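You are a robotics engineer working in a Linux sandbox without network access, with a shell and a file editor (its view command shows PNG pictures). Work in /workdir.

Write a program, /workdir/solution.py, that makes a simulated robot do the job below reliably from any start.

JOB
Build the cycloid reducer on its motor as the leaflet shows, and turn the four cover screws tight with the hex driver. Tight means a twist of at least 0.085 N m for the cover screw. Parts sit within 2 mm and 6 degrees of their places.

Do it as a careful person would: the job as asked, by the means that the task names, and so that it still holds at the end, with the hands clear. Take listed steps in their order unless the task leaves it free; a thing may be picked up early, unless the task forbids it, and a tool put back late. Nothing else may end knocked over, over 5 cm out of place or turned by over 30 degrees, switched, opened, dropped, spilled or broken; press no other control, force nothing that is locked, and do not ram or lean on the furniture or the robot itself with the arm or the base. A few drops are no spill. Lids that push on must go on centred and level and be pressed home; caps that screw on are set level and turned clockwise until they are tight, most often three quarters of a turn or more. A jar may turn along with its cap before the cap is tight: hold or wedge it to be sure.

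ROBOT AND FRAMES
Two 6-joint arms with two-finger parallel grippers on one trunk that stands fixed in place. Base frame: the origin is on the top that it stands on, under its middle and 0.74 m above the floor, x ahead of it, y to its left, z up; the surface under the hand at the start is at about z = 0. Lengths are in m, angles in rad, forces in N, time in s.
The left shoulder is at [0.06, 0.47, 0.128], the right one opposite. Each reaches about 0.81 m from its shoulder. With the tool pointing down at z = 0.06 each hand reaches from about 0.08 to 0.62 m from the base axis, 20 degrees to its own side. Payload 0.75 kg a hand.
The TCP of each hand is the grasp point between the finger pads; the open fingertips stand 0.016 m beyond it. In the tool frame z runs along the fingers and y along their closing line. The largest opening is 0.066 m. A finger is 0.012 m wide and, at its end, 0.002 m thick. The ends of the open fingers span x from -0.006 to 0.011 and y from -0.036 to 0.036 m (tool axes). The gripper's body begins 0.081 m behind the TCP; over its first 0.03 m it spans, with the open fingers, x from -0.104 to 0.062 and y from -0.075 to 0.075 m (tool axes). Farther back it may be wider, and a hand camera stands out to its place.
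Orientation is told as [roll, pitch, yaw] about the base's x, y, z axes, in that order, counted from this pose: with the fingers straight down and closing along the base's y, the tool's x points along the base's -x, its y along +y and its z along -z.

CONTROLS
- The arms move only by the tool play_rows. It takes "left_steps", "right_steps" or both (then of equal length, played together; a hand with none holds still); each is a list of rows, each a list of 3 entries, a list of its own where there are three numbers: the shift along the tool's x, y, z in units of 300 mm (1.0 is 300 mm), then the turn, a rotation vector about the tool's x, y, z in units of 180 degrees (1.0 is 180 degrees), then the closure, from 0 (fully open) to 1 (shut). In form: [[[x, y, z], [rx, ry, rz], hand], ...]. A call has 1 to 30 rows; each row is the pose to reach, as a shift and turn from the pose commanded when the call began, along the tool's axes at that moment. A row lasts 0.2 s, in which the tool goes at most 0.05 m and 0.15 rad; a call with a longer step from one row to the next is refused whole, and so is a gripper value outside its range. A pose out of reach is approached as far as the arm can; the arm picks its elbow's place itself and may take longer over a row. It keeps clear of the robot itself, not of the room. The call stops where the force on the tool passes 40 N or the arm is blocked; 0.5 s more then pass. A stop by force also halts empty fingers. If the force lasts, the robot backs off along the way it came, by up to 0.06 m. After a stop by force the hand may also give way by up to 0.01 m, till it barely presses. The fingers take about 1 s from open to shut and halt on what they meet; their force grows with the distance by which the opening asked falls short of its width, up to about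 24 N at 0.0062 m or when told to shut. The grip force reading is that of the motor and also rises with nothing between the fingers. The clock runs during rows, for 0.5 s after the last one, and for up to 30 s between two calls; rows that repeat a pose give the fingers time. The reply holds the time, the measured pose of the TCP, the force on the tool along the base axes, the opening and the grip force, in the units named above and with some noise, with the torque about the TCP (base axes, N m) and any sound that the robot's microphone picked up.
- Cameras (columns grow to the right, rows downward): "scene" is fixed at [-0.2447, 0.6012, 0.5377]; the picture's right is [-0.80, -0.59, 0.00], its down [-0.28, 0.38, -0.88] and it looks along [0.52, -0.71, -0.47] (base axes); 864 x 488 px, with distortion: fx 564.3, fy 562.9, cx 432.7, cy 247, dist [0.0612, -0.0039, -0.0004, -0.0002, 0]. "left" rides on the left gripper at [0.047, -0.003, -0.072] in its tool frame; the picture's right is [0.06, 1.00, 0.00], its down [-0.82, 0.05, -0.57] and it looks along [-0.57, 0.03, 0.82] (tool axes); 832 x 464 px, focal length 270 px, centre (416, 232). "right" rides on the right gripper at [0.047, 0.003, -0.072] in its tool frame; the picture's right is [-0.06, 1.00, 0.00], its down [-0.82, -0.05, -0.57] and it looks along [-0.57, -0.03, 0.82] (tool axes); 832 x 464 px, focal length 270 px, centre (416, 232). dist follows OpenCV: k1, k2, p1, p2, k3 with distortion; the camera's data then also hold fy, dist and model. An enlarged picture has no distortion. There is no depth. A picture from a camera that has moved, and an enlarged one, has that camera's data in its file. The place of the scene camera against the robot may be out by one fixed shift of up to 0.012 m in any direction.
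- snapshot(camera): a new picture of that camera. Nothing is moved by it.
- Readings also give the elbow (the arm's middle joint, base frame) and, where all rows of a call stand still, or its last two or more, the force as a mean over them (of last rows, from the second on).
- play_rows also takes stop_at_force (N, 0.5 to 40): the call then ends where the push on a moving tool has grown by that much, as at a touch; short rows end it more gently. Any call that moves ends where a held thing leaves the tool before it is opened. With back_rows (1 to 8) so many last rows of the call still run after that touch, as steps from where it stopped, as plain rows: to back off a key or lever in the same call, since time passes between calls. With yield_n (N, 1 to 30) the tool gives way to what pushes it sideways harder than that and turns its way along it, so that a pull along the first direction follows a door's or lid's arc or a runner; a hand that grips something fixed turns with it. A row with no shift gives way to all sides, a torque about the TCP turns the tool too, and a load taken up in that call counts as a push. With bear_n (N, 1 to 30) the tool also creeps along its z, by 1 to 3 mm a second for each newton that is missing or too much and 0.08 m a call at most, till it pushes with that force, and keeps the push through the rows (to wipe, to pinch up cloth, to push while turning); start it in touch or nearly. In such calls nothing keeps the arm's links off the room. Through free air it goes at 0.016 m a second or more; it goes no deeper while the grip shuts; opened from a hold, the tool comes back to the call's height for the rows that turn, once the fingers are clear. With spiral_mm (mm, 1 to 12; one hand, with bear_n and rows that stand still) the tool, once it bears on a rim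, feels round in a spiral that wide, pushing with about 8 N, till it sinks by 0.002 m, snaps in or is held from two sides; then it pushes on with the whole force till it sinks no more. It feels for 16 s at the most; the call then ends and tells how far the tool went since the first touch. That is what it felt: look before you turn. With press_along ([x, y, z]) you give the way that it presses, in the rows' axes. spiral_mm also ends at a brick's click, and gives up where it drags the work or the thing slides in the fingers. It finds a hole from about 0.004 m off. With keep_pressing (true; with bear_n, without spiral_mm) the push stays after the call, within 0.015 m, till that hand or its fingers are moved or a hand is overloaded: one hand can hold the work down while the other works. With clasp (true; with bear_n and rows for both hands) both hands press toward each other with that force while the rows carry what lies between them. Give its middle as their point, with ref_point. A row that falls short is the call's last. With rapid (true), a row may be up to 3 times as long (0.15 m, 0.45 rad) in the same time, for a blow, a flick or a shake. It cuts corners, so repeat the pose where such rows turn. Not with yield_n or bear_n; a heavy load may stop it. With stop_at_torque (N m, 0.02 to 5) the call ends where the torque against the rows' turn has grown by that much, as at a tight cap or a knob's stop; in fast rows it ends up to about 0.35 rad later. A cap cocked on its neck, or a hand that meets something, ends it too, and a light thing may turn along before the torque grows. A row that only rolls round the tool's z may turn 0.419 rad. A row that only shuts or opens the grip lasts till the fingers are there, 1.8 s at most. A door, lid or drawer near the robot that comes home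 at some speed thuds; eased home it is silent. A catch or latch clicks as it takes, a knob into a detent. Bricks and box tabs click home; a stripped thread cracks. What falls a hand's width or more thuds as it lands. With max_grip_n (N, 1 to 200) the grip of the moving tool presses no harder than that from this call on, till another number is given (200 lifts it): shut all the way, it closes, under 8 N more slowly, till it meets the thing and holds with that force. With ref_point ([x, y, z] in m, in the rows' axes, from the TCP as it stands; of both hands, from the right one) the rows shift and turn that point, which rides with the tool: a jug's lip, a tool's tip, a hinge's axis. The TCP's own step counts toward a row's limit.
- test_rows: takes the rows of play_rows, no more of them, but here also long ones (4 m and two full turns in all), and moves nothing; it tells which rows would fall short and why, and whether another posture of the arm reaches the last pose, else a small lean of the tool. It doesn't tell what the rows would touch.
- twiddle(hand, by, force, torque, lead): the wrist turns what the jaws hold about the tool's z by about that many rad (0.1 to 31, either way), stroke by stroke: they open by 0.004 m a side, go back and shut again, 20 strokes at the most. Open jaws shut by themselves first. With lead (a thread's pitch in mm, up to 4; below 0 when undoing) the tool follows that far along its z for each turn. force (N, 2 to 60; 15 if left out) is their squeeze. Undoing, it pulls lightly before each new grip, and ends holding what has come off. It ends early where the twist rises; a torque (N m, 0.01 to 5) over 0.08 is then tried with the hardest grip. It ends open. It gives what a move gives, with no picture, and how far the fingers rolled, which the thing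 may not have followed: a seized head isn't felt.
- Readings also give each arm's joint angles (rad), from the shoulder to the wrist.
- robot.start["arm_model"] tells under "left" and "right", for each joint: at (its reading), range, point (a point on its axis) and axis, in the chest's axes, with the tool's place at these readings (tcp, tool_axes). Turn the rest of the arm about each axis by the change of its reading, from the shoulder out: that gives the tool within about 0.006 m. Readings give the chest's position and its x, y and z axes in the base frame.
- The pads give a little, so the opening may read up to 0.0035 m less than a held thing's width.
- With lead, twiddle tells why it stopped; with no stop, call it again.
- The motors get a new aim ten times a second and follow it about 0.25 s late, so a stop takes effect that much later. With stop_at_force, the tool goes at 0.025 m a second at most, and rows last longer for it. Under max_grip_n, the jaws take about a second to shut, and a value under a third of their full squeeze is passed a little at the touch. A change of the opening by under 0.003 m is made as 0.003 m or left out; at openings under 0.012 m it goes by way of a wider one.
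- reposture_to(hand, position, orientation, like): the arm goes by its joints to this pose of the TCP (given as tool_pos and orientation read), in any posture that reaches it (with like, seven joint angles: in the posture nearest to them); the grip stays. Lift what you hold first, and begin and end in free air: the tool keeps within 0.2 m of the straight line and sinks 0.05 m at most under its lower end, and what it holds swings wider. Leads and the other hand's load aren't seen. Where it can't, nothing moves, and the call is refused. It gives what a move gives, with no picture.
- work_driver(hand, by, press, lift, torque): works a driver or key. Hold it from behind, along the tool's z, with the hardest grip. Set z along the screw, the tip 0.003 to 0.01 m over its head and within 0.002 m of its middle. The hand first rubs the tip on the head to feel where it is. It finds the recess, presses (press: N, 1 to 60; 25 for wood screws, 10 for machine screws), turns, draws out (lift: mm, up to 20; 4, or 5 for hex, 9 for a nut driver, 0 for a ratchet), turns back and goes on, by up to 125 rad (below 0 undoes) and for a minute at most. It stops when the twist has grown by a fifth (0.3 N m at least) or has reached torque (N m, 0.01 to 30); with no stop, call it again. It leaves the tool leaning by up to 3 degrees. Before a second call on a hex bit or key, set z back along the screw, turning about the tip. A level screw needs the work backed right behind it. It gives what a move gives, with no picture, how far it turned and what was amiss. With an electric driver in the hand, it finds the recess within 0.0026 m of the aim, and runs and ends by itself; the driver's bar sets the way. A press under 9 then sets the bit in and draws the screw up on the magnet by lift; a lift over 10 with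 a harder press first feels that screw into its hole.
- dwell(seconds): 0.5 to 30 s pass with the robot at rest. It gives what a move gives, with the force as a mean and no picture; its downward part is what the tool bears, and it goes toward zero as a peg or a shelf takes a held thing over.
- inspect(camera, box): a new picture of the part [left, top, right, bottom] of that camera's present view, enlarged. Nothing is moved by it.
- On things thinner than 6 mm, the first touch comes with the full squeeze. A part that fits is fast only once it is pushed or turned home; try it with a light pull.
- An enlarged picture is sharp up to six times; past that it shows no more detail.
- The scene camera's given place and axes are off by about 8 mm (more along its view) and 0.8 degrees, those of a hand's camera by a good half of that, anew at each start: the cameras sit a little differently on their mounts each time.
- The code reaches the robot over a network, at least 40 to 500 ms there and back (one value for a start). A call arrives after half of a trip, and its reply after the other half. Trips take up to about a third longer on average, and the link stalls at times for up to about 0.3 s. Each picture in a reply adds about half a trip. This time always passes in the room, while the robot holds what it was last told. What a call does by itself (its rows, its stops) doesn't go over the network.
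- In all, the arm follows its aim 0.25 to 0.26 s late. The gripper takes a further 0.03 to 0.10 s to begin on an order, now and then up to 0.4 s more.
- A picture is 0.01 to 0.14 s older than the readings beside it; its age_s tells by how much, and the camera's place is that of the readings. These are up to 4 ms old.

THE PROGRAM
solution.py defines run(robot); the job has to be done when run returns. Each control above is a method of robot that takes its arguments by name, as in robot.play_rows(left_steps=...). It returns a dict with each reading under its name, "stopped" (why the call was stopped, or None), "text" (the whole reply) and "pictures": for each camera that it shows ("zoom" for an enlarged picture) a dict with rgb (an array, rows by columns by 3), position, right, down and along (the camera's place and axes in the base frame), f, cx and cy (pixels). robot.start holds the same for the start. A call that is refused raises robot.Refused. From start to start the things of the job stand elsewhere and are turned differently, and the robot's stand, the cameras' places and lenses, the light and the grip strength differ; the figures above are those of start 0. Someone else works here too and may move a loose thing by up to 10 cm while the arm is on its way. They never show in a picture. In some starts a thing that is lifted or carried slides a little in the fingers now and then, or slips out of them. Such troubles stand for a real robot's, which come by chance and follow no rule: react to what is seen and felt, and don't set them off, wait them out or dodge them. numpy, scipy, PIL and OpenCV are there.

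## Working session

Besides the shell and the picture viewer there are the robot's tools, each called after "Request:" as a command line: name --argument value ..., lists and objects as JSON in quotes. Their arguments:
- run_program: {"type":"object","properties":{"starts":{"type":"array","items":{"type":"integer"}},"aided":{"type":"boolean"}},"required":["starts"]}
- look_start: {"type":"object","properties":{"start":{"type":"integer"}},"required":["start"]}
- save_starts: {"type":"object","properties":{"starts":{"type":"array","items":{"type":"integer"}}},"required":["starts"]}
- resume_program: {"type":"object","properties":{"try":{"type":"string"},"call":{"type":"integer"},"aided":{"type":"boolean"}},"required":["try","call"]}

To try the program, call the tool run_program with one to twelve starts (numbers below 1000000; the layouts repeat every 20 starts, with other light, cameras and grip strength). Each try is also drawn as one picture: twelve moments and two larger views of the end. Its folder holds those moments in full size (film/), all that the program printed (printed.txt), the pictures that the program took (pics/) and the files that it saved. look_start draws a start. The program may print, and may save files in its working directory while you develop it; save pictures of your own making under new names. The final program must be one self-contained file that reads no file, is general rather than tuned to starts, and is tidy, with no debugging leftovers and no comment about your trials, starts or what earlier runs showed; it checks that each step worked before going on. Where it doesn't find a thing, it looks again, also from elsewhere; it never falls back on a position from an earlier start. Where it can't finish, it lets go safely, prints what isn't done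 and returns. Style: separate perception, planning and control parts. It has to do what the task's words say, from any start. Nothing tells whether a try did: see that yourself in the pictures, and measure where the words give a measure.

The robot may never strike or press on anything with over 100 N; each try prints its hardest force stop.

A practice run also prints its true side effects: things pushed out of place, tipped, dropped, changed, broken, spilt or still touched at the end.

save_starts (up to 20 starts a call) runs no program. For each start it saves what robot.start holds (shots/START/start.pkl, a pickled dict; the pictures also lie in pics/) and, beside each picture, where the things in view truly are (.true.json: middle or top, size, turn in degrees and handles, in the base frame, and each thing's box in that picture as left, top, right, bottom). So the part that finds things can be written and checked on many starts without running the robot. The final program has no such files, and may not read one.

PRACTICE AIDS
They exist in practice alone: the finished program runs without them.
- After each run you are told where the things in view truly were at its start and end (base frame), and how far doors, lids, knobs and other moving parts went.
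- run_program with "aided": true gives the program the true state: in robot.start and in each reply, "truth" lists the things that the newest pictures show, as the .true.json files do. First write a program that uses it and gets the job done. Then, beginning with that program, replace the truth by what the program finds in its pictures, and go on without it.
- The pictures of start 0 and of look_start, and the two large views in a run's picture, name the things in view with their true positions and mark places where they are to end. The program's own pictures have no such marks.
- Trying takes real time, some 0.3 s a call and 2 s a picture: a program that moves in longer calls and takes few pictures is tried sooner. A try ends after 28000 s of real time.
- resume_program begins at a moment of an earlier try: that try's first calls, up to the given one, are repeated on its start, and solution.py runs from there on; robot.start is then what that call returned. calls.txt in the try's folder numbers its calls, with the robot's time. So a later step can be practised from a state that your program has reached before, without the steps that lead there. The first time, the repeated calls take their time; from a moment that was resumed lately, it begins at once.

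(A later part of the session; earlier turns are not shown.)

```bash
cd /workdir && cat src/h_fit.py src/g_cell.py
```

```text
# ======================================================================================
# Control: taking, setting down and fitting
# ======================================================================================


class Fitter:
    """Moves things with the fingers."""

    def __init__(self, cell, scout):
        self.cell, self.scene, self.scout = cell, cell.scene, scout

    def take(self, arm, thing, grasp):
        kind, opening = thing.kind, grasp.width + PLAY
        clear = apply(thing.pose, kind.points)[:, 2].max() - apply(thing.pose @ grasp.hand, TIP_CORNERS)[:, 2].min() + 0.003
        hover = max(HOVER, clear + 0.014)
        arm.grip(opening)
        self.cell.go(arm, arm.posture(shifted(thing.pose @ grasp.hand, hover * UP)))
        fit = fit_resting(arm.look(thing.middle, kind.size + 0.008), kind, thing.pose, 0.005)
        if fit.share < (0.35 if kind is DRIVER else 0.5):
            raise Trouble("the %s is not under the fingers" % kind.name)
        thing.pose = fit.pose
        hand = thing.pose @ grasp.hand
        arm.sink(hand, clear)
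        if arm.lower(hand, 0.001 if kind is SCREW else 0.0, firm=True) > 0.004:
            raise Trouble("the fingers met something above the %s" % kind.name)
        held = inverse(arm.hand) @ thing.pose
        arm.grip(0)
        if not min(kind.width, grasp.width) - 0.0035 < arm.opening < grasp.width + 0.0025:
            raise Trouble("the fingers missed the %s" % kind.name)
        arm.load, arm.held = thing, shifted(held, (0, inverse(grasp.hand)[1, 3] - held[1, 3], 0))
        thing.seated = False
        if kind is BEARING and thing.on_motor:  # caught askew, it would lift the flange: turn it level first
            righted = turned(thing.pose, thing.middle, rot_vector(turn_onto(thing.pose[:3, 2], UP)))
            arm.glide(shifted(righted, 0.007 * UP) @ inverse(arm.held), 0.001)
        arm.rise(hover)

    def release(self, arm):
        """Eases the push, lets the load go where it is, and draws back."""
        sought = arm.chain.true_hand(arm.sought)
        arm.glide(shifted(sought, max(arm.hand[2, 3] - sought[2, 3] - 0.0007, 0) * UP))
        thing, arm.load = arm.load, None
        thing.pose = arm.hand @ arm.held
        arm.grip(arm.opening + PLAY)
        tips = apply(arm.hand, TIP_CORNERS)[:, 2].min()
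        arm.rise(max(HOVER, apply(thing.pose, thing.kind.points)[:, 2].max() - tips + 0.015))

    def set_down(self, arm, target):
        """Sets the load down on the bench in this pose."""
        thing, hand = arm.load, target @ inverse(arm.held)
        self.cell.go(arm, arm.posture(shifted(hand, HOVER * UP)))
        arm.sink(hand, 0.006)
        arm.lower(hand, 0.002)
        self.release(arm)
        thing.pose = target

    @staticmethod
    def coax(arm, hand, slack):
        """Lowers the load to this pose of the hand, circling where it catches; tells whether it got there."""
        if arm.load.kind is SCREW:
            return arm.lower(hand, 0.001, 0.002) <= slack
        efforts, left, tries = ((0.0025, 5), (0.003, 8)), arm.lower(hand), 0
        while left > slack and tries < len(efforts):
            before, left, tries = left, arm.circle(hand, arm.held[:3, 3], *efforts[tries]), tries + 1
            if before - left > 0.002:
                left, tries = arm.lower(hand), 0
        return left <= slack

    def insert(self, arm, seat, place):
        """Lowers the load to its place on the motor, trying round about where it does not go in; gives its pose."""
        aim, holds = Aim(0.7 * MM), []
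        for _ in range(12):
            self.scout.check_hold(arm)
            holds.append(arm.held)
            if seat.kind is SCREW and angle_between(holds[0][:3, 2], arm.held[:3, 2]) > 7 * DEG:
                raise Trouble("the screw has turned in the fingers")
            target = (self.scout.sight_hole if seat.kind is SCREW else self.scout.sight)(arm, place)
            hand = shifted(target, aim.shift) @ inverse(arm.held)
            arm.sink(hand, seat.entry + 0.003)
            if self.coax(arm, hand, seat.slack):
                return target
            aim.learn(apply(arm.last_free, arm.held[:3, 3]) - target[:3, 3], False)
            arm.glide(shifted(hand, seat.rise * UP))
        raise Trouble("the %s does not go in" % seat.kind.name)

    @staticmethod
    def centre_ring(arm, hand):
        """Circles with the bearing on the end of its shaft till it is past the chamfer."""
        for radius, force in ((0.002, 5), (0.003, 7), (0.0035, 9)):
            if arm.circle(hand, arm.held[:3, 3], radius, force) < 0.026:
                break

    def press_home(self, thing, seat):
        """Pushes a ring down its shaft with both fingertips, one on its high side; gives the arm that did it."""
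        slant = thing.pose[:3, 2] * (1, 1, 0)
        targets = [(20 * abs(slant @ target[:3, 0]), target) for target in (seat @ turn for turn in thing.kind.turns())]
        plan = self.cell.planner(thing).press(targets, 0.032)
        if plan.arm is None:
            raise Trouble("no arm can press the %s" % thing.kind.name)
        arm, left = plan.arm, apply(thing.pose, thing.kind.points)[:, 2].max() - thing.kind.height - seat[2, 3]
        self.cell.go(arm, arm.posture(shifted(plan.target @ plan.grasp.hand, (left + HOVER) * UP)))
        arm.grip(plan.grasp.width)
        hand = self.scout.sight(arm, inverse(self.scene.fixtures["motor"]) @ plan.target) @ plan.grasp.hand
        arm.sink(hand, left + 0.004)
        arm.lower(hand)
        arm.push(hand, TIP_CORNERS.mean(0))
        arm.glide(shifted(hand, (arm.height_over(hand) + HOVER) * UP), 0.005)
        return arm

    def true_cam(self):
        """Looks whether the disc has turned the cam on its shaft, and nudges the disc sideways till it is true."""
        disc, seat = self.scene.seated(DISC)[0], self.scene.fixtures["motor"] @ CAM_SEAT
        targets = [seat @ pose(-0.005 * UP, rot_z(turn)) for turn in (0, -0.4, 0.4)]
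        plan = self.cell.planner(disc).press([(0.0, target) for target in targets], DISC.width + PLAY)
        if plan.arm is None:
            raise Trouble("no arm can reach the cam")
        arm, grasp = plan.arm, inverse(seat) @ plan.target @ plan.grasp.hand
        self.cell.go(arm, arm.posture(shifted(seat @ grasp, HOVER * UP)))
        arm.grip(plan.grasp.width)
        seat, reaches = self.scout.sight(arm, CAM_SEAT), {1: 0.0035, -1: 0.0035}
        hand = seat @ grasp
        for tries in range(16):
            twist = cam_twist(arm.look(apply(seat, CAM.height * UP), 0.015), seat)
            if abs(twist) < (2.5 + 0.12 * tries) * DEG:
                return arm.rise(HOVER)
            if not tries:
                arm.sink(hand, 0.008)
                arm.lower(hand)
            way = 1 if twist < 0 else -1
            reaches[way] += 0.0004
            arm.move([arm.posture(shifted(hand, way * share * reaches[way] * hand[:3, 1]))
                      for share in (0.4, 0.7, 0.9, 1, 1, 1, 0.5, 0, 0)])
        raise Trouble("the cam does not turn")

    def settle(self, arm, thing, seat, target):
        """Looks at a part that was let go over its seat, pressing it if it is the bearing; True once it is home."""
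        kind, motor = thing.kind, self.scene.fixtures["motor"]
        for _ in range(5):
            fit = fit_placed(arm.look(apply(target, kind.middle), kind.size + 0.012), kind, target, seat.slack)
            if fit.share < (0.6 if kind is SCREW else 0.4):
                if kind is SCREW:
                    thing.pose = kind.resting(apply(target, (COVER_TOP - seat.pose[2, 3]) * UP), 0, kind.tilts[0])
                return False
            thing.pose, off = fit.pose, inverse(target) @ fit.pose
            slant = angle_between(off[:3, 2], UP)
            if off[2, 3] < 0.0015 and slant < (7 if kind is SCREW else 5) * DEG:
                twist = heading(off[:3, 0]) if kind.period else 0.0
                thing.pose, thing.seated = motor @ seat.pose @ pose(rotation=rot_z(twist)), True
            if thing.seated or kind is not BEARING or slant > 12 * DEG:
                return thing.seated
            arm = self.press_home(thing, target)
        raise Trouble("the bearing does not go down")

    def fetch(self, seat):
        """Takes up a part for this seat, by way of better places on the bench if need be; gives its target."""
        motor = self.scene.fixtures["motor"]
        target, rise = motor @ seat.pose, seat.rise
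        plans = [(self.cell.planner(thing).direct(target, rise), thing) for thing in self.scene.loose(seat.kind)]
        plan, thing = min(plans, key=lambda pair: (not pair[1].on_motor, pair[0].cost))
        for _ in range(4):
            self.scout.observe(thing, plan.arm)
            plan, final = self.cell.planner(thing).plan(target, rise)
            if plan.arm is None:
                break
            self.take(plan.arm, thing, plan.grasp)
            if final:
                self.cell.go(plan.arm, plan.arm.posture(shifted(plan.target, rise * UP) @ inverse(plan.arm.held)))
                return plan.arm, inverse(motor) @ plan.target
            self.set_down(plan.arm, plan.target)
        raise Trouble("no way to bring the %s to its seat" % seat.kind.name)

    def fit(self, seat):
        """Brings a part to its seat, unless one turns out to be there already, and makes sure that it is home."""
        for thing in self.scene.loose(seat.kind):
            if thing.on_motor:
                arm = self.scout.face(thing)
                if self.settle(arm, thing, seat, self.scout.sight(arm, seat.pose)):
                    return
        arm, place = self.fetch(seat)
        thing, target = arm.load, self.insert(arm, seat, place)
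        if seat.kind is BEARING:
            self.centre_ring(arm, target @ inverse(arm.held))
        self.release(arm)
        if not self.settle(arm, thing, seat, target):
            raise Trouble("the %s is not on its seat" % seat.kind.name)

# ======================================================================================
# Control: both arms in the scene, and going to look at things
# ======================================================================================


class Cell:
    """Both arms, what they know of the scene, and the hand poses at which something went wrong."""

    def __init__(self, robot):
        self.arms = [Arm(robot, "left"), Arm(robot, "right")]
        self.scene, self.setbacks, self.active = Scene(), [], self.arms[0]

    def planner(self, thing):
        return Planner(self.scene, self.arms, thing, self.setbacks)

    def park(self, arm):
        if not arm.parked:
            self.active = arm
            home = pose([0.3, 0.44 * arm.chain.outward, 0.32], hand_rotation(0))
            arm.travel(self.scene.obstacles(arm.load), arm.posture(home))
            arm.parked = True

    def go(self, arm, angles):
        """Takes one arm to these joint angles, with the other out of its way."""
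        self.park(self.arms[arm is self.arms[0]])
        self.active = arm
        arm.travel(self.scene.obstacles(arm.load), angles)


class Scout:
    """Takes the cameras to where they see what is needed, and keeps the scene up to date."""

    WIDE, FINGERTIPS = [187, 0, 645, 255.4], [187, 20, 645, 275.4]
    HAND_TURNS = [(2.4, 0.7), (1.2, -0.7), (0, -0.8), (-1.2, -0.7), (-2.4, 0.7), (-1.4, 0.1), (0, 0.15)]
    FAR_VIEWS = [(0, -0.2, 0.27), (0.8, -0.1, 0.27), (-0.8, -0.1, 0.27), (0, -0.5, 0.29)]
    NEAR_VIEWS = [(0, -0.6, 0.19), (0.7, -0.5, 0.2), (1.2, -0.6, 0.19), (1.6, 0, 0.19), (0.5, 0.3, 0.2), (0, 0, 0.17),
                  (-0.5, 0.3, 0.2), (-1.6, 0, 0.19), (-1.2, -0.6, 0.19), (-0.7, -0.5, 0.2)]

    def __init__(self, cell):
        self.cell, self.scene, self.calibration, self.surveys = cell, cell.scene, None, 0

    def survey(self):
        """Pictures of the whole bench, each time from other places, as (arm, joint angles, view)."""
        aside, self.surveys = (0, 0.06, -0.03, 0.12)[self.surveys % 4], self.surveys + 1
        shots = []
        for arm in sorted(self.cell.arms, key=lambda arm: arm.parked):
            for angles in survey_postures(arm.chain, aside):
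                self.cell.go(arm, angles)
                arm.grip(FULL_OPENING)
                view = arm.picture(self.WIDE)
                shots.append((arm, arm.angles, view))
        return shots

    @staticmethod
    def views(shots):
        """The views, placed by what is known of the arms by now."""
        for arm, angles, view in shots:
            view.camera = arm.chain.true_hand(angles) @ arm.mount
        return [view for _, _, view in shots]

    def find_mount(self, arm):
        """Turns the open hand about, and finds the camera's seat on it from where it sees the fingertips."""
        pairs, offs = [], []
        for yaw, pitch in self.HAND_TURNS:
            self.cell.go(arm, arm.posture(pose([0.3, 0.42 * arm.chain.outward, 0.32], hand_rotation(yaw, pitch))))
            arm.note(arm.robot.dwell(seconds=3))
            view = arm.inspect(self.FINGERTIPS)
            pairs.append((arm.reading, view.camera))
            fit = fit_fingers(view, view.camera @ inverse(arm.mount), arm.opening)
            if fit.share > 0.8:
                offs.append(pose_twist(inverse(fit.pose) @ view.camera @ inverse(arm.mount)))
        if not offs:
            raise Trouble("the %s camera doesn't make out its fingers" % arm.side)
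        arm.mount, arm.given_lens = twist_pose(np.median(offs, 0)) @ arm.mount, GivenLens(pairs)

    def calibrate(self, arm, motor, vantages):
        """Looks at the motor, believed to be at this pose, from several sides; tells how often it was made out."""
        shape, obstacles, before = motor_shape(), self.scene.obstacles(), self.calibration.count(arm.chain)
        for yaw, pitch, distance in vantages:
            rotation = hand_rotation(heading(motor[:3, 3] - arm.chain.shoulder) + yaw, pitch)
            angles = vantage(arm.chain, arm.mount, motor[:3, 3], rotation, distance)
            if strain(arm.chain, angles) < 0.5 and obstacles.arm_gap(arm.chain, angles, FULL_OPENING) > 0.015:
                self.cell.go(arm, angles)
                reach, sweep = ((0.055, 6.2), (0.02, 0.2), (0.008, 0.1))[min(self.calibration.count(arm.chain), 2)]
                view = arm.look(motor[:3, 3], 0.067 + reach)
                fit = fit_motor(view, shape, motor, reach, sweep)
                if fit.share > 0.45:
                    self.calibration.add(arm.chain, arm.angles, fit)
                    motor = self.calibration.motor
        return self.calibration.count(arm.chain) - before

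    def get_bearings(self):
        """Finds the cameras' seats, the arms' errors, the fixtures and the parts."""
        arms = self.cell.arms
        self.calibration = Calibration([arm.chain for arm in arms])
        for arm in arms:
            self.find_mount(arm)
        for _ in range(2):
            shots = self.survey()
            for _, place in spot(self.views(shots), "motor")[:2]:
                for arm in sorted(arms, key=lambda arm: arm.parked):
                    if self.calibration.count(arm.chain) < 2:
                        known = self.calibration.motor
                        self.calibrate(arm, shifted(place, PLATE_HEIGHT * UP) if known is None else known, self.FAR_VIEWS)
            if all(self.calibration.count(arm.chain) for arm in arms) and self.scene.find_fixtures(self.views(shots)):
                break
        else:
            raise Trouble("the motor, the driver, the rack or the leaflet was not found")
        self.scene.fixtures["motor"] = self.calibration.motor
        if not all([self.calibrate(arm, self.calibration.motor, self.NEAR_VIEWS) for arm in arms]):
            raise Trouble("the motor was not made out from close by")
        self.scene.fixtures["motor"] = self.calibration.motor
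        self.scene.find_fixtures(self.views(shots))
        self.scene.find_parts(self.views(shots))

    def face(self, thing, preferred=None):
        """Takes an arm to where it has a free view of a thing; gives that arm."""
        kind, obstacles = thing.kind, self.scene.obstacles()
        pitches = (-0.75, -0.6, -0.45) * (kind in (FLANGE, DRIVER)) + (0, -0.2, 0.2, -0.4, 0.4, -0.6)
        point = obstacles.above(np.array([*thing.middle[:2], apply(thing.pose, kind.points)[:, 2].max()]))
        for arm in sorted(self.cell.arms, key=lambda arm: (arm is not preferred, norm(arm.chain.shoulder - point))):
            angles = choose_vantage(obstacles, arm, point, 0.13 + 1.2 * min(kind.size, 0.05), pitches, self.cell.setbacks)
            if angles is not None:
                self.cell.go(arm, angles)
                arm.grip(FULL_OPENING)
                return arm
        raise Trouble("no clear view of the %s" % kind.name)

    def observe(self, thing, preferred=None):
        """Measures the pose of a thing that rests somewhere."""
        kind = thing.kind
        view = self.face(thing, preferred).look(thing.middle, kind.size + 0.014)
        view.blocked |= view.outline([block for other in self.scene.seated(kind) if other is not thing
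                                      for block in placed(kind.slabs, other.pose)], 0)
        fit = fit_fallen(view, kind, thing.pose, 0.012)
        if fit.share < 0.55:
            self.scene.blanks.append(thing.middle)
            raise Trouble("the %s is not where it was seen" % kind.name)
        thing.pose = shifted(fit.pose, max(-apply(fit.pose, kind.points)[:, 2].min(), 0) * UP)

    def check_hold(self, arm):
        """Measures how the load lies in the fingers."""
        kind = arm.load.kind
        view = arm.look(apply(arm.hand @ arm.held, kind.middle), kind.size + 0.008)
        fit = fit_held(view, kind, arm.hand, arm.held)
        if fit.share < 0.7 and kind is not DRIVER:
            fit = fit_held(view, kind, arm.hand, arm.held, 2.5)
        if fit.share < (0.42 if kind in (FLANGE, DRIVER) else 0.5):
            raise Trouble("the %s does not lie in the fingers as it should" % kind.name)
        arm.held = inverse(arm.hand) @ fit.pose

    @staticmethod
    def look_past_load(arm, point, radius):
        view = arm.look(point, radius)
        if arm.load:
            view.blocked |= view.outline(placed(arm.load.kind.slabs, arm.hand @ arm.held), 0.0067)
        return view

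    def sight(self, arm, seat):
        """The pose of a seat on the motor, as this arm finds it in its present posture."""
        motor = self.scene.fixtures["motor"]
        fit = fit_assembly(self.look_past_load(arm, apply(motor, seat[:3, 3]), 0.055), self.scene.assembly(), motor)
        return (fit.pose if fit.share > 0.4 and fit.count > 100 else motor) @ seat

    def sight_hole(self, arm, seat):
        """The pose of a screw's seat, going by the hole in the cover."""
        seen = self.sight(arm, seat)
        mouth = apply(seen, (COVER_TOP - seat[2, 3]) * UP)
        fit = fit_hole(self.look_past_load(arm, mouth, 0.012), mouth, 0.0012)
        shift = fit.pose[:3, 3] - mouth
        return shifted(seen, shift) if fit.share > 0.6 and fit.count > 20 and norm(shift) < 0.0018 else seen
```

```bash
cd /workdir && cat src/c1_parts.py dev.py stub.py
```

```text
# ======================================================================================
# Perception: the parts of the kit.  The motor's frame lies on its plate, x toward the first pin.
# ======================================================================================

PLATE_HEIGHT = 0.060
PINS = [44 * level(k * 2 * math.pi / 7)[:2] for k in range(7)]
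POSTS = [np.array([52.0 * a, 52.0 * b]) for a, b in ((1, 1), (-1, 1), (-1, -1), (1, -1))]


def motor_shape():
    shape = Shape(1.3).cylinder(3, 16, 26).ring(3, 26).ring(2, 27).solid(4, 0, 16)
    for turn in range(4):
        shape.path(np.array([[62.75, -44, 0], [62.75, 44, 0]]) @ rot_z(turn * math.pi / 2))
    for at in PINS:
        shape.ring(3, 0, at).cylinder(3, 0, 20, at).ring(3, 20, at).ring(2, 21, at).solid(2, 19, 21, at)
    for at in POSTS:
        shape.cylinder(9, 0, 25.6, at).solid(6.25, 25, 28, at)
        shape.ring(9, 25.6, at).ring(6.25, 28, at).ring(4.1, 29, at).ring(3.1, 28, at)
    return shape


def roller_shape():
    return Shape(0.6).cylinder(7, 0.8, 15.2).ring(7, 0.8).ring(7, 15.2).ring(6.2, 16).ring(4, 16).ring(3.2, 15.2)


def cam_shape():
    """x points from the cam's middle away from its bore."""
    shape = Shape(0.6).cylinder(12, 0.3, 16.7).ring(12, 0.3).ring(11.9, 17)
    return shape.ring(5.55, 17, (-3, 0), (-2.37, 2.37)).path([[-7, -3.7, 17], [-7, 3.7, 17]])


def disc_shape():
    """x points at a lobe."""
    turn = np.linspace(0, 2 * math.pi, 241)
    middle, outward = (44 * np.exp(1j * turn) + k * 3 * np.exp(7j * turn) for k in (1, 7))
    rim = middle - 7.5 * outward / np.abs(outward)
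    shape = Shape(1.2).cylinder(16, 7.6, 15.9).ring(16, 15.9).ring(12.2, 15.9).solid(33.4, 0, 7.6)
    for height in (0, 7.6):
        shape.path(np.column_stack([rim.real, rim.imag, np.full(len(rim), height)]))
    for way in (level(k * math.pi / 3)[:2] for k in range(6)):
        shape.ring(6.55, 7.6, 24.5 * way).solid(10.4, 0, 7.6, 29 * way)
    return shape


def flange_shape():
    """x points at a pin."""
    shape = Shape(1.0).solid(29.7, 16.5, 21.3).ring(29.7, 16.5).ring(29.7, 21.3)
    shape.cylinder(12.45, 21.3, 49).ring(12.45, 49).ring(11.45, 50).ring(4.3, 50)
    for k in range(6):
        at = 24.5 * level(k * math.pi / 3)[:2]
        shape.cylinder(3, 0.5, 16.5, at).ring(3, 0.6, at)
    return shape


def bearing_shape():
    return Shape(1.0).cylinder(21, 0.5, 11.4).ring(21, 11.4).ring(18.6, 12).ring(14.75, 12).ring(12.7, 11.6)


def cover_shape():
    """The arms lie on the diagonals, as the posts do."""
    shape = Shape(1.5).cylinder(25, 6.7, 19.8).ring(25, 19.9).ring(22.15, 20)
    for at in POSTS:
        way = heading(at)
        shape.ring(3.4, 6.7, at).ring(10.3, 6.7, at, (way - 1.5, way + 1.5))
        for share in np.linspace(0.4, 1, 6):
            shape.solid(10.2, 0, 6.7, share * at)
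        for side in (-1, 1):
            shape.path(np.array([[30, side * 12.25, 6.7], [73, side * 10.3, 6.7]]) @ rot_z(-way))
    return shape


def screw_shape():
    """z runs from the tip to the head."""
    shape = Shape(0.4, 0.8, True).cylinder(2.72, 1, 16).solid(2.35, 0, 1).ring(2.35, 0)
    return shape.cylinder(4.85, 16, 21.5).solid(4.6, 21, 21.6).ring(4.85, 16).ring(4.6, 21.6)


def head_shape():
    """What shows of a screw in its hole."""
    return Shape(0.4).cylinder(4.9, 16.2, 21.4).ring(4.9, 21.4).ring(3.28, 22).ring(4.9, 16.2)


def socket_shape():
    """The floor and the scalloped mouth of a screw's socket; x points at a corner."""
    floor = [2.98 * level(k * math.pi / 3) + 18.8 * UP for k in range(7)]
    mouth = [(2.98, 2.58)[k % 2] * level(k * math.pi / 6) + (21.45, 21.1)[k % 2] * UP for k in range(13)]
    return Shape(0.2).path(floor).path(mouth)


def held_screw_shape():
    """What shows of a screw from as near as the fingers hold it."""
    return head_shape().cylinder(2.75, 0.5, 16).ring(2.75, 0.5)


HEXAGON = np.array([level(k * math.pi / 3) for k in range(7)])
HANDLE_RINGS = np.array([radius * HEXAGON + height * UP
                         for radius, height in ((6.9, 52.4), (9.0, 61.1), (15.3, 67.7), (15.3, 122.6), (11.0, 126))])


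def driver_shape():
    """z runs from the tip to the handle, x through a corner of the handle and of the bit."""
    shape = Shape(1.0).solid(13.1, 67.5, 122).solid(8.1, 61, 125.6).solid(5.6, 52.4, 61).solid(2.3, 1, 52.4)
    for ring in HANDLE_RINGS[[0, 2, 3, 4]]:
        shape.path(ring)
    for k in range(6):
        shape.path(HANDLE_RINGS[:-1, k]).path([2.8 * HEXAGON[k] + height * UP for height in (0.8, 51)])
    return shape.add(Shape(0.2).path(2.8 * HEXAGON), pose())


def slab(low, high, radius, half=(0, 0), at=(0, 0), turn=0.0):
    """An upright block with rounded corners, from mm: its middle as a pose, its half sizes and its rounding."""
    return pose(np.array([*at, (low + high) / 2]) * MM, rot_z(turn)), np.array([*half, (high - low) / 2]) * MM, radius * MM


def placed(slabs, placement):
    return [(placement @ middle, half, radius) for middle, half, radius in slabs]


def slab_points(slabs):
    """Points on the lower and upper rims of these slabs."""
    rim = np.array([level(k * math.pi / 6) for k in range(12)]).round(9)
    return np.vstack([apply(middle, rim * radius + np.sign(rim) * half * (share, share, 0) + end * half * UP)
                      for middle, half, radius in slabs for end in (-1, 1)
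                      for share in ((1, 0.75, 0.5) if half[0] else (1,))])


class Kind:
    """What is known of one kind of part; lengths are given in mm and angles in degrees.

    period is the turn after which it looks the same (0 for a round thing).  The fingers take it where it is
    width across: a standing one with their tips at floor, a lying one at hold.  tilts are those at which it rests,
    the first being that from which it can be fitted.
    """

    def __init__(self, name, count, colour, shape, slabs, period, width, floor, hold=0, tilts=(0,)):
        self.name, self.count, self.colour = name, count, colour
        self.shape, self.slabs, self.period = shape, slabs, period * DEG
        self.width, self.floor, self.hold, self.tilts = width * MM, floor * MM, hold * MM, np.array(tilts) * DEG
        self.points = slab_points(slabs)
        self.height = self.points[:, 2].max()
        self.middle = self.height / 2 * UP
        self.size = np.linalg.norm(self.points - self.middle, axis=1).max()
        self.grain = 0.6 * MM if self.size < 0.025 else 1.2 * MM

    def shape_at(self, placement):
        """What shows of it in this pose: a screw stands on its tip only in a hole."""
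        return head_shape() if self is SCREW and placement[2, 2] > 0.9 else self.shape

    def resting(self, place, yaw, tilt):
        """Its pose with its middle over a place on a level surface."""
        rotation = rot_z(yaw) @ rot_y(tilt)
        lowest = (self.points @ rotation.T)[:, 2].min()
        return pose(place - (rotation @ self.middle) * (1, 1, 0) - lowest * UP, rotation)

    def turns(self):
        """The turns about its axis that make no difference."""
        return [pose(rotation=rot_z(turn)) for turn in np.arange(0, 6.2, self.period or 15 * DEG)]


ROLLER = Kind("roller", 7, "brass", roller_shape(), [slab(0, 16, 7)], 0, 14, 4.5, 10, (0, 90))
CAM = Kind("cam", 1, "red", cam_shape(), [slab(0, 17, 12)], 360, 24, 6, 10, (0, 90))
DISC = Kind("disc", 1, "orange", disc_shape(), [slab(0, 7.6, 39.5), slab(0, 16.6, 16)], 60, 32, 9.6)
FLANGE = Kind("flange", 1, "dark", flange_shape(), [slab(0, 16.5, 27.5), slab(16.5, 21.3, 30), slab(0, 50, 12.5)],
              60, 25, 31, 19, (0, 121.4, 180))
BEARING = Kind("bearing", 1, "dark", bearing_shape(), [slab(0, 12, 21)], 0, 42, 3, 6, (0, 90))
COVER = Kind("cover", 1, "blue", cover_shape(), [slab(0, 6.8, 11.5, (72.5, 0), turn=k * math.pi / 4) for k in (1, 3)]
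             + [slab(0, 6.8, 27.5), slab(0, 20, 25)], 90, 50, 9.5)
SCREW = Kind("screw", 4, "dark", screw_shape(), [slab(0.5, 16, 3), slab(16, 22, 5)], 0, 10, 16.8, 18.4, (81.5, 180))
DRIVER = Kind("driver", 1, "red", driver_shape(), [slab(0, 55, 3), slab(52, 66, 9), slab(66, 126, 15.4)],
              60, 26.7, 76, 86, (0, 90))
PARTS = [ROLLER, CAM, DISC, FLANGE, BEARING, COVER, SCREW]


"""dev harness: logs, overlays, resumable state"""
import os,sys,pickle,time,traceback,copy
import sol
from sol import *
from s3 import NAMES
np.set_printoptions(linewidth=200,suppress=True,precision=1)
def mmdeg(t): return np.round(np.asarray(t)*[1000,1000,1000,57.3,57.3,57.3],1)
G=dict(calls=0,t=0,truth=[],alltruth=[],n=0,depth=0,t0=time.time(),reply=None,trouble=0)
def log(*a):
    if G.get('quiet') and a[0]=='sink': return
    with open('log.txt','a') as f: print('[%d %.0fs]'%(G['calls'],G['t'])+' '*G['depth'],*a,file=f)
class Spy:
    def __init__(s,r): s.r=r;s.start=r.start;s.Refused=r.Refused
    def __getattr__(s,k):
        if k.startswith('__'): raise AttributeError(k)
        def f(**kw):
            if time.time()-G['t0']>G.get('max_real',4000): raise SystemExit_()
            G['calls']+=1;r=getattr(s.r,k)(**kw);G['t']=r.get('time',G['t'])
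            if 'truth' in r and r.get('pictures'): G['truth']=r['truth'];G['recent']=G.get('recent',[])[-11:]+[r['truth']];G['alltruth']=list({(t['name'],tuple(t['centre'])):t for x in G['recent'] for t in x}.values())
            if 'left_force' in r: G['reply']=r
            x=[l for l in r['text'].split('\n') if l and not l.startswith(('stops so far','time','left_','right_','chest','left joints','right joints'))]
            if x and k!='inspect': log('TEXT',k,' | '.join(x)[:300])
            return r
        return f
def overlay(view,shape,T,im=None,col=(255,0,255),r=12):
    im=view.rgb[...,::-1].copy() if im is None else im
    cs,_=cv2.findContours(view.blocked,cv2.RETR_LIST,cv2.CHAIN_APPROX_SIMPLE);cv2.drawContours(im,cs,-1,(0,160,255),1)
    _,px,_=visible_edges(view,shape,T)
    for u in px: cv2.circle(im,tuple(np.round((u-0.5)*16).astype(int).tolist()),r,col,-1,cv2.LINE_AA,4)
    return im
def vstate(s):
    d={k:v for k,v in s.__dict__.items() if k not in('colours','_blurred','rgb','blocked')}
    d['jpg']=cv2.imencode('.jpg',s.rgb,[1,97,cv2.IMWRITE_JPEG_SAMPLING_FACTOR,cv2.IMWRITE_JPEG_SAMPLING_FACTOR_444])[1];d['png']=cv2.imencode('.png',s.blocked)[1];return d
def vload(s,d):
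    s.__dict__.update(d);s.rgb=cv2.imdecode(s.__dict__.pop('jpg'),1);s.blocked=cv2.imdecode(s.__dict__.pop('png'),0);s._blurred={}
View.__getstate__=vstate;View.__setstate__=vload
def kind_named(n): return getattr(sol,n.upper())
Kind.__reduce__=lambda s:(kind_named,(s.name,))
def terr(kind,T,truth=None):
    c=apply(T,kind.middle);ts=[t for t in truth or G['truth'] if NAMES.get(t['name'])==kind.name]
    if not ts: return ''
    t=min(ts,key=lambda t:norm(c-t['centre']));s='true-err %s'%((c-t['centre'])*1000)
    if kind.period and kind is not DRIVER: s+=' yaw %.1f'%(wrap(heading(T[:3,0])-(t['yaw']+{'cam':0,'cover':0}.get(kind.name,30))*DEG,kind.period)/DEG)
    return s+' tilt %s'%t['tilt']
nest=[0]
def spyfit(name,describe):
    old=getattr(sol,name)
    def f(*a,**kw):
        nest[0]+=1;t=time.process_time()
        try: r=old(*a,**kw)
        finally: nest[0]-=1
        if nest[0]==0:
            G['n']+=1;view,shape,guess,kind=describe(*a);os.makedirs('fits',exist_ok=True);fn='fits/%03d_%s%s'%(G['n'],name[4:],'_'+kind.name if kind else '')
            cv2.imwrite(fn+'.jpg',overlay(view,shape,r.pose));pickle.dump((name,a,kw,r.pose,G['truth']),open(fn+'.pkl','wb'))
            c=kind.middle if kind else np.zeros(3)
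            log(fn[5:],'%.2f/%d'%(r.share,r.count),mmdeg(difference(r.pose@pose(c),guess@pose(c))),terr(kind,r.pose) if kind else '','%.1fs'%(time.process_time()-t))
        return r
    setattr(sol,name,f)
def spy(cls,name,before=None,after=None):
    old=getattr(cls,name)
    def f(*a,**kw):
        if before: log(name,before(*a,**kw))
        G['depth']+=1
        try: r=old(*a,**kw)
        finally: G['depth']-=1
        if after: log(name,'->',after(r,*a,**kw))
        return r
    setattr(cls,name,f)
def force(A): return 'F%s'%G['reply'][A.side+'_force']
def lean(H): return 'lean %.0f'%(math.acos(min(1,-H[2,2]))/DEG)
def install():
    spyfit('fit_fingers',lambda v,h,o:(v,finger_shape(o),h,None))
    spyfit('fit_motor',lambda v,s,g,*r:(v,s,g,None))
    spyfit('fit_resting',lambda v,k,p,*a:(v,k.shape_at(p),p,k))
    spyfit('fit_fallen',lambda v,k,p,*a:(v,k.shape_at(p),p,k))
    spyfit('fit_placed',lambda v,k,p,*a:(v,k.shape_at(p),p,k))
    spyfit('fit_held',lambda v,k,h,g,*a:(v,held_screw_shape() if k is SCREW else k.shape,h@g,k))
    spyfit('fit_assembly',lambda v,s,m,*a:(v,s,m,None))
    spyfit('fit_seated',lambda v,k,s,*a:(v,head_shape() if k is SCREW else k.shape,s,k))
    spy(Arm,'sink',after=lambda r,A,H,h:'%s trim %s'%(mmdeg(difference(A.hand,shifted(H,h*UP))),A.trim[:3]*1000))
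    spy(Arm,'renew_aim',lambda A:'known %s %s'%(A.aim_known,mmdeg(difference(A.chain.hand(A.sought),A.reading)+A.trim)))
    spy(Arm,'lower',after=lambda r,A,H,*a,**k:'%s %s'%(mmdeg(difference(A.hand,H)),force(A)))
    spy(Arm,'circle',after=lambda r,A,H,*a:'%s %s %s'%(mmdeg(difference(A.hand,H)),force(A),a[1:]))
    spy(Arm,'push',after=lambda r,A,H,*a:'%s %s'%(mmdeg(difference(A.hand,H)),force(A)))
    spy(Fitter,'take',lambda s,A,t,g:'%s %s at %s %s cost %.1f'%(A.side,t.kind.name,np.round(t.middle*1000),lean(t.pose@g.hand),g.cost),lambda r,s,A,*a:'w %.1f'%(A.opening*1000))
    spy(Fitter,'set_down',lambda s,A,T:T[:3,3]*1000)
    spy(Fitter,'insert',lambda s,A,*a:'%s %s'%(A.side,lean(A.hand)))
    spy(Fitter,'press_home',lambda s,t,*a:'',lambda r,*a:r.side)
    spy(Fitter,'fit',lambda s,seat:'===== %s %d'%(seat.kind.name,len(s.scene.seated(seat.kind))))
    def fp(s,v,w=None):
        if w and G.get('dump',1): pickle.dump((s,v,w,G['alltruth']),open('survey_%d.pkl'%G['calls'],'wb'))
        return w.name if w else ''
    spy(Scene,'find_parts',fp,lambda r,s,v,w=None:'%s %s'%({k.name:len(s.loose(k)) for k in PARTS if s.loose(k)},[(np.round(t.middle*1000).astype(int).tolist(),s.doubts(t),terr(w,t.pose,G['alltruth'])) for t in s.loose(w) if t.on_motor or len(s.loose(w))<2]))
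    spy(Scene,'find_fixtures',after=lambda r,s,v:'%s %s'%(r,{k:(np.round(p[:2,3]*1000).tolist(),round(heading(p[:3,0])/DEG)) for k,p in s.fixtures.items()}))
    def tz(top): return [t['foot_top_z'][1] for t in G['truth'] if t['name']=='cover screw' and norm(np.array(t['centre'][:2])-top[:2])<.018]
    def ty(top): return [t['yaw'] for t in G['truth'] if t['name']=='cover screw' and norm(np.array(t['centre'][:2])-top[:2])<.018]
    def hd(s): return mmdeg(pose_twist(inverse(s.first_hold)@s.arm.held))
    oldpo=Driver.poise
    def poise(s,p,y):
        G['quiet']=1
        try: oldpo(s,p,y)
        finally: G['quiet']=0
        G['poised']=s.tip-p
    Driver.poise=poise
    oldpk=Driver.set_bit
    def set_bit(s,k):
        top=k.top;m=s.aim.shift;y0=k.yaw;r=oldpk(s,k)
        log('peck yaw %.0f (%s) aim %s poised %s tip %s %s left %.1f T %s held %s %s hy %.0f'%(y0/DEG,[round(wrap(y0-(y+30)*DEG,SIXTH)/DEG) for y in ty(top)],m[:2]*1000,G['poised'][:2]*1000,(s.tip-top)*1000,'in' if r else 'OUT',k.left*1000,tz(top),hd(s),tq(s.arm),heading(s.arm.hand[:3,1])/DEG));return r
    Driver.set_bit=set_bit
    def tq(A): return 'Q%.2f'%G['reply'][A.side+'_torque'][2]
    oldre=Driver.resists
    def resists(s):
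        r=oldre(s);G.setdefault('steps',[]).append('%.2f%s'%(s.arm.twist,'!'*bool(r)));return r
    Driver.resists=resists
    spy(Driver,'turn',after=lambda r,s,k,e:'%.0f tip %s %s %s'%(e/DEG,(s.tip-k.top)*1000,('STOP yaw %.0f turned %.0f'%(k.yaw/DEG,k.turned/DEG))*r,' '.join(G.pop('steps',[]))))
    spy(Aim,'learn',lambda s,sh,e:'' if 0 else '%s %s'%(s.shift[:2]*1000,sh[:2]*1000)) if G.get('aims') else 0
    spy(Driver,'sight',after=lambda r,s,sc,*y:'left %.1f T %s'%(r.left*1000,tz(r.top)))
    spy(Driver,'enter_stand',lambda s,m,y:'seen-rest %s'%((m-apply(s.scene.tool.pose,STAND_DEPTH*UP))*1000),lambda r,s,m,y:'shift %s tip %s hy %.0f'%((r-m)*1000,(s.tip-m)*1000,heading(s.arm.hand[:3,1])/DEG))
    spyfit('fit_hole',lambda v,m,r:(v,Shape(0.3).ring(3.4,0),pose(m),None))
    oldct=sol.cam_twist
    def cam_twist(v,seat):
        r=oldct(v,seat);G['n']+=1;fn='fits/%03d_camtwist'%G['n'];P=seat@pose(rotation=rot_z(r))
        cv2.imwrite(fn+'.jpg',overlay(v,CAM.shape,P));pickle.dump(('cam_twist',(v,seat),{},P,G['truth']),open(fn+'.pkl','wb'))
        log(fn[5:],'%.1f'%(r/DEG),'true',[wrap(t['yaw']+90,360) for t in G['truth'] if NAMES.get(t['name'])=='cam']);return r
    sol.cam_twist=cam_twist
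    spy(Driver,'stow',lambda s:'')
    spy(Driver,'draw_out',lambda s,k:'',lambda r,s,k:'tip %s %s'%((s.tip-k.top)*1000,force(s.arm)))
    spy(Driver,'tighten',lambda s,sc:'===== %d left'%len(sc))
    old=Job.back_off
    def back_off(s):
        G['trouble']+=1;log('TROUBLE',repr(sys.exc_info()[1]));
        if G['trouble']>G.get('max_trouble',99): raise SystemExit_()
        return old(s)
    Job.back_off=back_off
    oldp=Job.persist
    def persist(s,step,tries):
        r=s.robot;s.robot=None
        for A in s.cell.arms: A.robot=None
        pickle.dump((s,G['n']),open('state_%d.pkl'%G['calls'],'wb'));s.robot=r
        for A in s.cell.arms: A.robot=r
        if G.get('until') and G['until'](s): raise SystemExit_()
        return oldp(s,step,tries)
    Job.persist=persist
class SystemExit_(Exception): pass
def go(robot,state=None,body=None,**kw):
    G.update(kw,t0=time.time());install();robot=Spy(robot)
    try:
        if state is None: body(Job(robot)) if body else sol.run(robot)
        else:
            job,G['n']=pickle.load(open(state,'rb'));job.robot=robot
            for A in job.cell.arms: A.robot=robot
            job.driver.__dict__={**Driver(job.cell,job.scout,job.fitter).__dict__,**job.driver.__dict__}
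            job.__dict__.setdefault('cam_true',True);job.scene.__dict__.setdefault('blanks',[])
            for A in job.cell.arms:
                if 'given_lens' not in A.__dict__:
                    A.given_lens=L=object.__new__(GivenLens);L.seat,L.shift,L.turn=A.given_mount,A.__dict__.get('lens_shift',np.zeros(3)),np.zeros(3)
            G['calls']=int(state.split('_')[-1][:-4])
            if body: body(job)
            else:
                Scout.get_bearings=lambda s:None;Job.__new__=lambda c,*a:job if a else object.__new__(c);Job.__init__=lambda s,r:None
                sol.run(robot)
    except SystemExit_: print('stopped by dev')
    except Exception: log(traceback.format_exc());print(traceback.format_exc()[-600:])
    print('calls',G['calls'],'sim %.0f'%G['t'],'real %.0f'%(time.time()-G['t0']),'troubles',G['trouble'])
import sys; sys.path.insert(0,'/workdir'); import dev
def run(robot): dev.go(robot,max_trouble=14,max_real=8500,aims=0)
```

```bash
cd /workdir && cat src/b_vision.py | sed -n 130,272p
```

```text
        enter, leave = np.maximum(np.minimum(a, b), 0), np.minimum(np.maximum(a, b), 1)
        dx, dy = points[:, 0] - x, points[:, 1] - y
        nearest = -(dx * way[:, 0] + dy * way[:, 1]) / (way[:, 0] ** 2 + way[:, 1] ** 2 + 1e-12)
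        nearest = np.minimum(np.maximum(nearest, enter), leave)
        gap = np.hypot(dx + nearest * way[:, 0], dy + nearest * way[:, 1])
        return ((leave > enter) & (gap < radius - slack)).any(0)

    def edges(self, eye):
        """Points and tangents of the edges and outlines that an eye at this place can see."""
        points, tangents = [self.points], [self.tangents]
        for x, y, radius, low, high in self.walls:
            way = eye[:2] - (x, y)
            if norm(way) > 1.5 * radius:
                heights = np.arange(low + 0.7 * MM, high - 0.4 * MM, self.spacing * MM)
                for side in (-1, 1):
                    rim = (x, y, 0) + radius * level(heading(way) + side * math.acos(radius / norm(way)))
                    points.append(rim + heights[:, None] * UP)
                    tangents.append(np.tile(UP, (len(heights), 1)))
        points, tangents = np.vstack(points), np.vstack(tangents)
        seen = ~self.hides(points, eye)
        if self.black:
            seen &= ~self.hides(points, 2 * points - eye)
        return points[seen], tangents[seen]


def visible_edges(view, shape, placement):
    """The shape's edge points that the view shows, with their pixels and normals."""
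    local = inverse(view.camera) @ placement
    points, tangents = shape.edges(inverse(local)[:3, 3])
    pixels = view.pixels(apply(local, points))
    seen = view.shows(pixels) & (apply(local, points)[:, 2] > 0.02)
    points, pixels = points[seen], pixels[seen]
    along = view.pixels(apply(local, points + 0.1 * MM * tangents[seen])) - pixels
    along /= np.linalg.norm(along, axis=1, keepdims=True) + 1e-12
    return points, pixels, along[:, ::-1] * (-1, 1)


def nearest_edges(view, pixels, normals, reach):
    """For each pixel, how far along its normal the likeliest edge lies (nan where there is none)."""
    step = max(0.7, reach / 5)
    offsets = np.arange(-7, 8) * step
    line = pixels[:, None] + offsets[:, None] * normals[:, None]
    along = (normals[:, ::-1] * (-1.5, 1.5))[:, None]
    profile = sum(view.sample(line + k * along, step) for k in (-1, 0, 1)) / 3
    slope = np.linalg.norm(profile[:, 2:] - profile[:, :-2], axis=2)
    before, here, after = slope[:, :-2], slope[:, 1:-1], slope[:, 2:]
    offsets = offsets[2:-2]
    peak = (here >= before) & (here > after) & (here > 5)
    merit = peak * np.sqrt(here) * np.exp(-(offsets / reach) ** 2)
    pick = np.arange(len(pixels)), merit.argmax(1)
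    fine = 0.5 * (before[pick] - after[pick]) / np.minimum(before[pick] - 2 * here[pick] + after[pick], -1e-6)
    return np.where(merit[pick] > 0, offsets[pick[1]] + step * fine, np.nan)


class Fit:
    """A fitted pose, the share of its edges that were found, and the information in it (own frame)."""

    def __init__(self, placement, share=0.0, count=0, information=None):
        self.pose, self.share, self.count = placement, share, count
        self.information = np.zeros((6, 6)) if information is None else information


def fit_edges(views, shape, start, spread, reaches=(2.0, 1.4, 1.0, 0.7, 0.5, 0.35, 0.3), frame=None):
    """Moves the shape from start till its edges lie on those in the views.

    spread tells how far it may shift along, and turn about, the axes of a frame (by default those of the base);
    reaches are the distances (mm) over which the edges are sought, round by round.
    """
    placement, local = start, inverse(pose(start[:3, 3]) if frame is None else frame) @ start
    turn = local[:3, :3]
    scaled = np.block([[turn, np.cross(local[:3, 3], turn.T).T], [0 * turn, turn]]) / np.array(spread)[:, None]
    stiffness = scaled.T @ scaled
    for reach in reaches:
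        rows, gaps, noises, count = [], [], [], 0
        for view in views:
            points, pixels, normals = visible_edges(view, shape, placement)
            if not len(points):
                continue
            local = inverse(view.camera) @ placement
            in_camera = apply(local, points)
            per_mm = view.f * MM / np.median(in_camera[:, 2])
            found = nearest_edges(view, pixels, normals, max(reach * per_mm, 1.6))
            slant = -(normals * in_camera[:, :2]).sum(1) / in_camera[:, 2]
            pull = (np.column_stack([normals, slant]) * view.f / in_camera[:, 2:]) @ local[:3, :3]
            keep = ~np.isnan(found)
            rows.append(np.hstack([pull, np.cross(points, pull)])[keep])
            gaps.append(found[keep])
            noises.append(np.full(keep.sum(), max(reach * per_mm / 3.5, 0.45)))
            count += len(points)
        if sum(map(len, gaps)) < 10:
            return Fit(placement)
        noise = np.concatenate(noises)
        rows, gaps = np.vstack(rows) / noise[:, None], np.concatenate(gaps) / noise
        strayed, step = pose_twist(inverse(start) @ placement), np.zeros(6)
        for width in (3.0, 2.0, 1.5, 1.0, 1.0, 1.0):
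            weight = 0.15 / (1 + ((gaps - rows @ step) / width) ** 2)
            information = rows.T @ (rows * weight[:, None])
            step = np.linalg.solve(information + stiffness, rows.T @ (weight * gaps) - stiffness @ strayed)
        placement = placement @ twist_pose(step)
    return Fit(placement, float((np.abs(gaps - rows @ step) < 1.6).sum() / count), count, information)


def search_edges(view, shape, guesses, reach, grain, keep, level):
    """The best few poses among the guesses, each slid across the view by up to reach."""
    eye = view.camera[:3, 3]
    depth = apply(inverse(view.camera), guesses[0][:3, 3])[2]
    shrink = max(1.0, grain * view.f / depth)
    size = round(view.width / shrink), round(view.height / shrink)
    small = cv2.resize(view.blurred(0.7), size, interpolation=cv2.INTER_AREA)
    gx, gy = (cv2.Sobel(small, cv2.CV_32F, *order) / 4 for order in ((1, 0), (0, 1)))
    free = cv2.resize(view.blocked, size, interpolation=cv2.INTER_NEAREST) == 0
    slope = np.sqrt((gx * gx + gy * gy).sum(2))
    strength = slope / (slope + 12) * free
    doubled = np.arctan2(2 * (gx * gy).sum(2), (gx * gx - gy * gy).sum(2))
    span = max(1, round(reach * view.f / depth / shrink))
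    maps = [np.pad(cv2.GaussianBlur(strength * np.cos(doubled - k * math.pi / 4), (0, 0), 0.7), span)
            for k in range(8)]
    results = []
    for guess in guesses:
        _, pixels, normals = visible_edges(view, shape, guess)
        stride = max(1, len(pixels) // 400)
        cells = (pixels[::stride] * size / (view.width, view.height)).astype(int)
        kinds = np.round(np.arctan2(normals[::stride, 1], normals[::stride, 0]) / (math.pi / 8)).astype(int) % 8
        score = np.zeros((2 * span + 1, 2 * span + 1), np.float32)
        for (x, y), kind in zip(cells, kinds):
            score += maps[kind][y:y + 2 * span + 1, x:x + 2 * span + 1]
        for _ in range(2):
            y, x = np.unravel_index(score.argmax(), score.shape)
            old = view.project(guess[:3, 3])
            new = old + (np.array([x, y]) - span) * shrink
            place = view.on_level(new, guess[2, 3]) if level else eye + unit(view.ray(new)) * norm(guess[:3, 3] - eye)
            results.append((score[y, x] / (len(cells) + 20), pose(place, guess[:3, :3])))
            score[max(0, y - 2):y + 3, max(0, x - 2):x + 3] = -np.inf
    return [placement for _, placement in sorted(results, key=lambda item: -item[0])[:keep]]


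def locate(view, shape, guesses, reach, spread, grain=1.0 * MM, keep=3, frame=None, level=False):
    """Searches round the guesses, at their height if level is set, and returns the best fit."""
    starts = search_edges(view, shape, guesses, reach, grain, keep, level)
    reaches = np.geomspace(2.5 * grain / MM, shape.rough, 8)
    return max((fit_edges([view], shape, start, spread, reaches, frame) for start in starts), key=lambda fit: fit.share)
```

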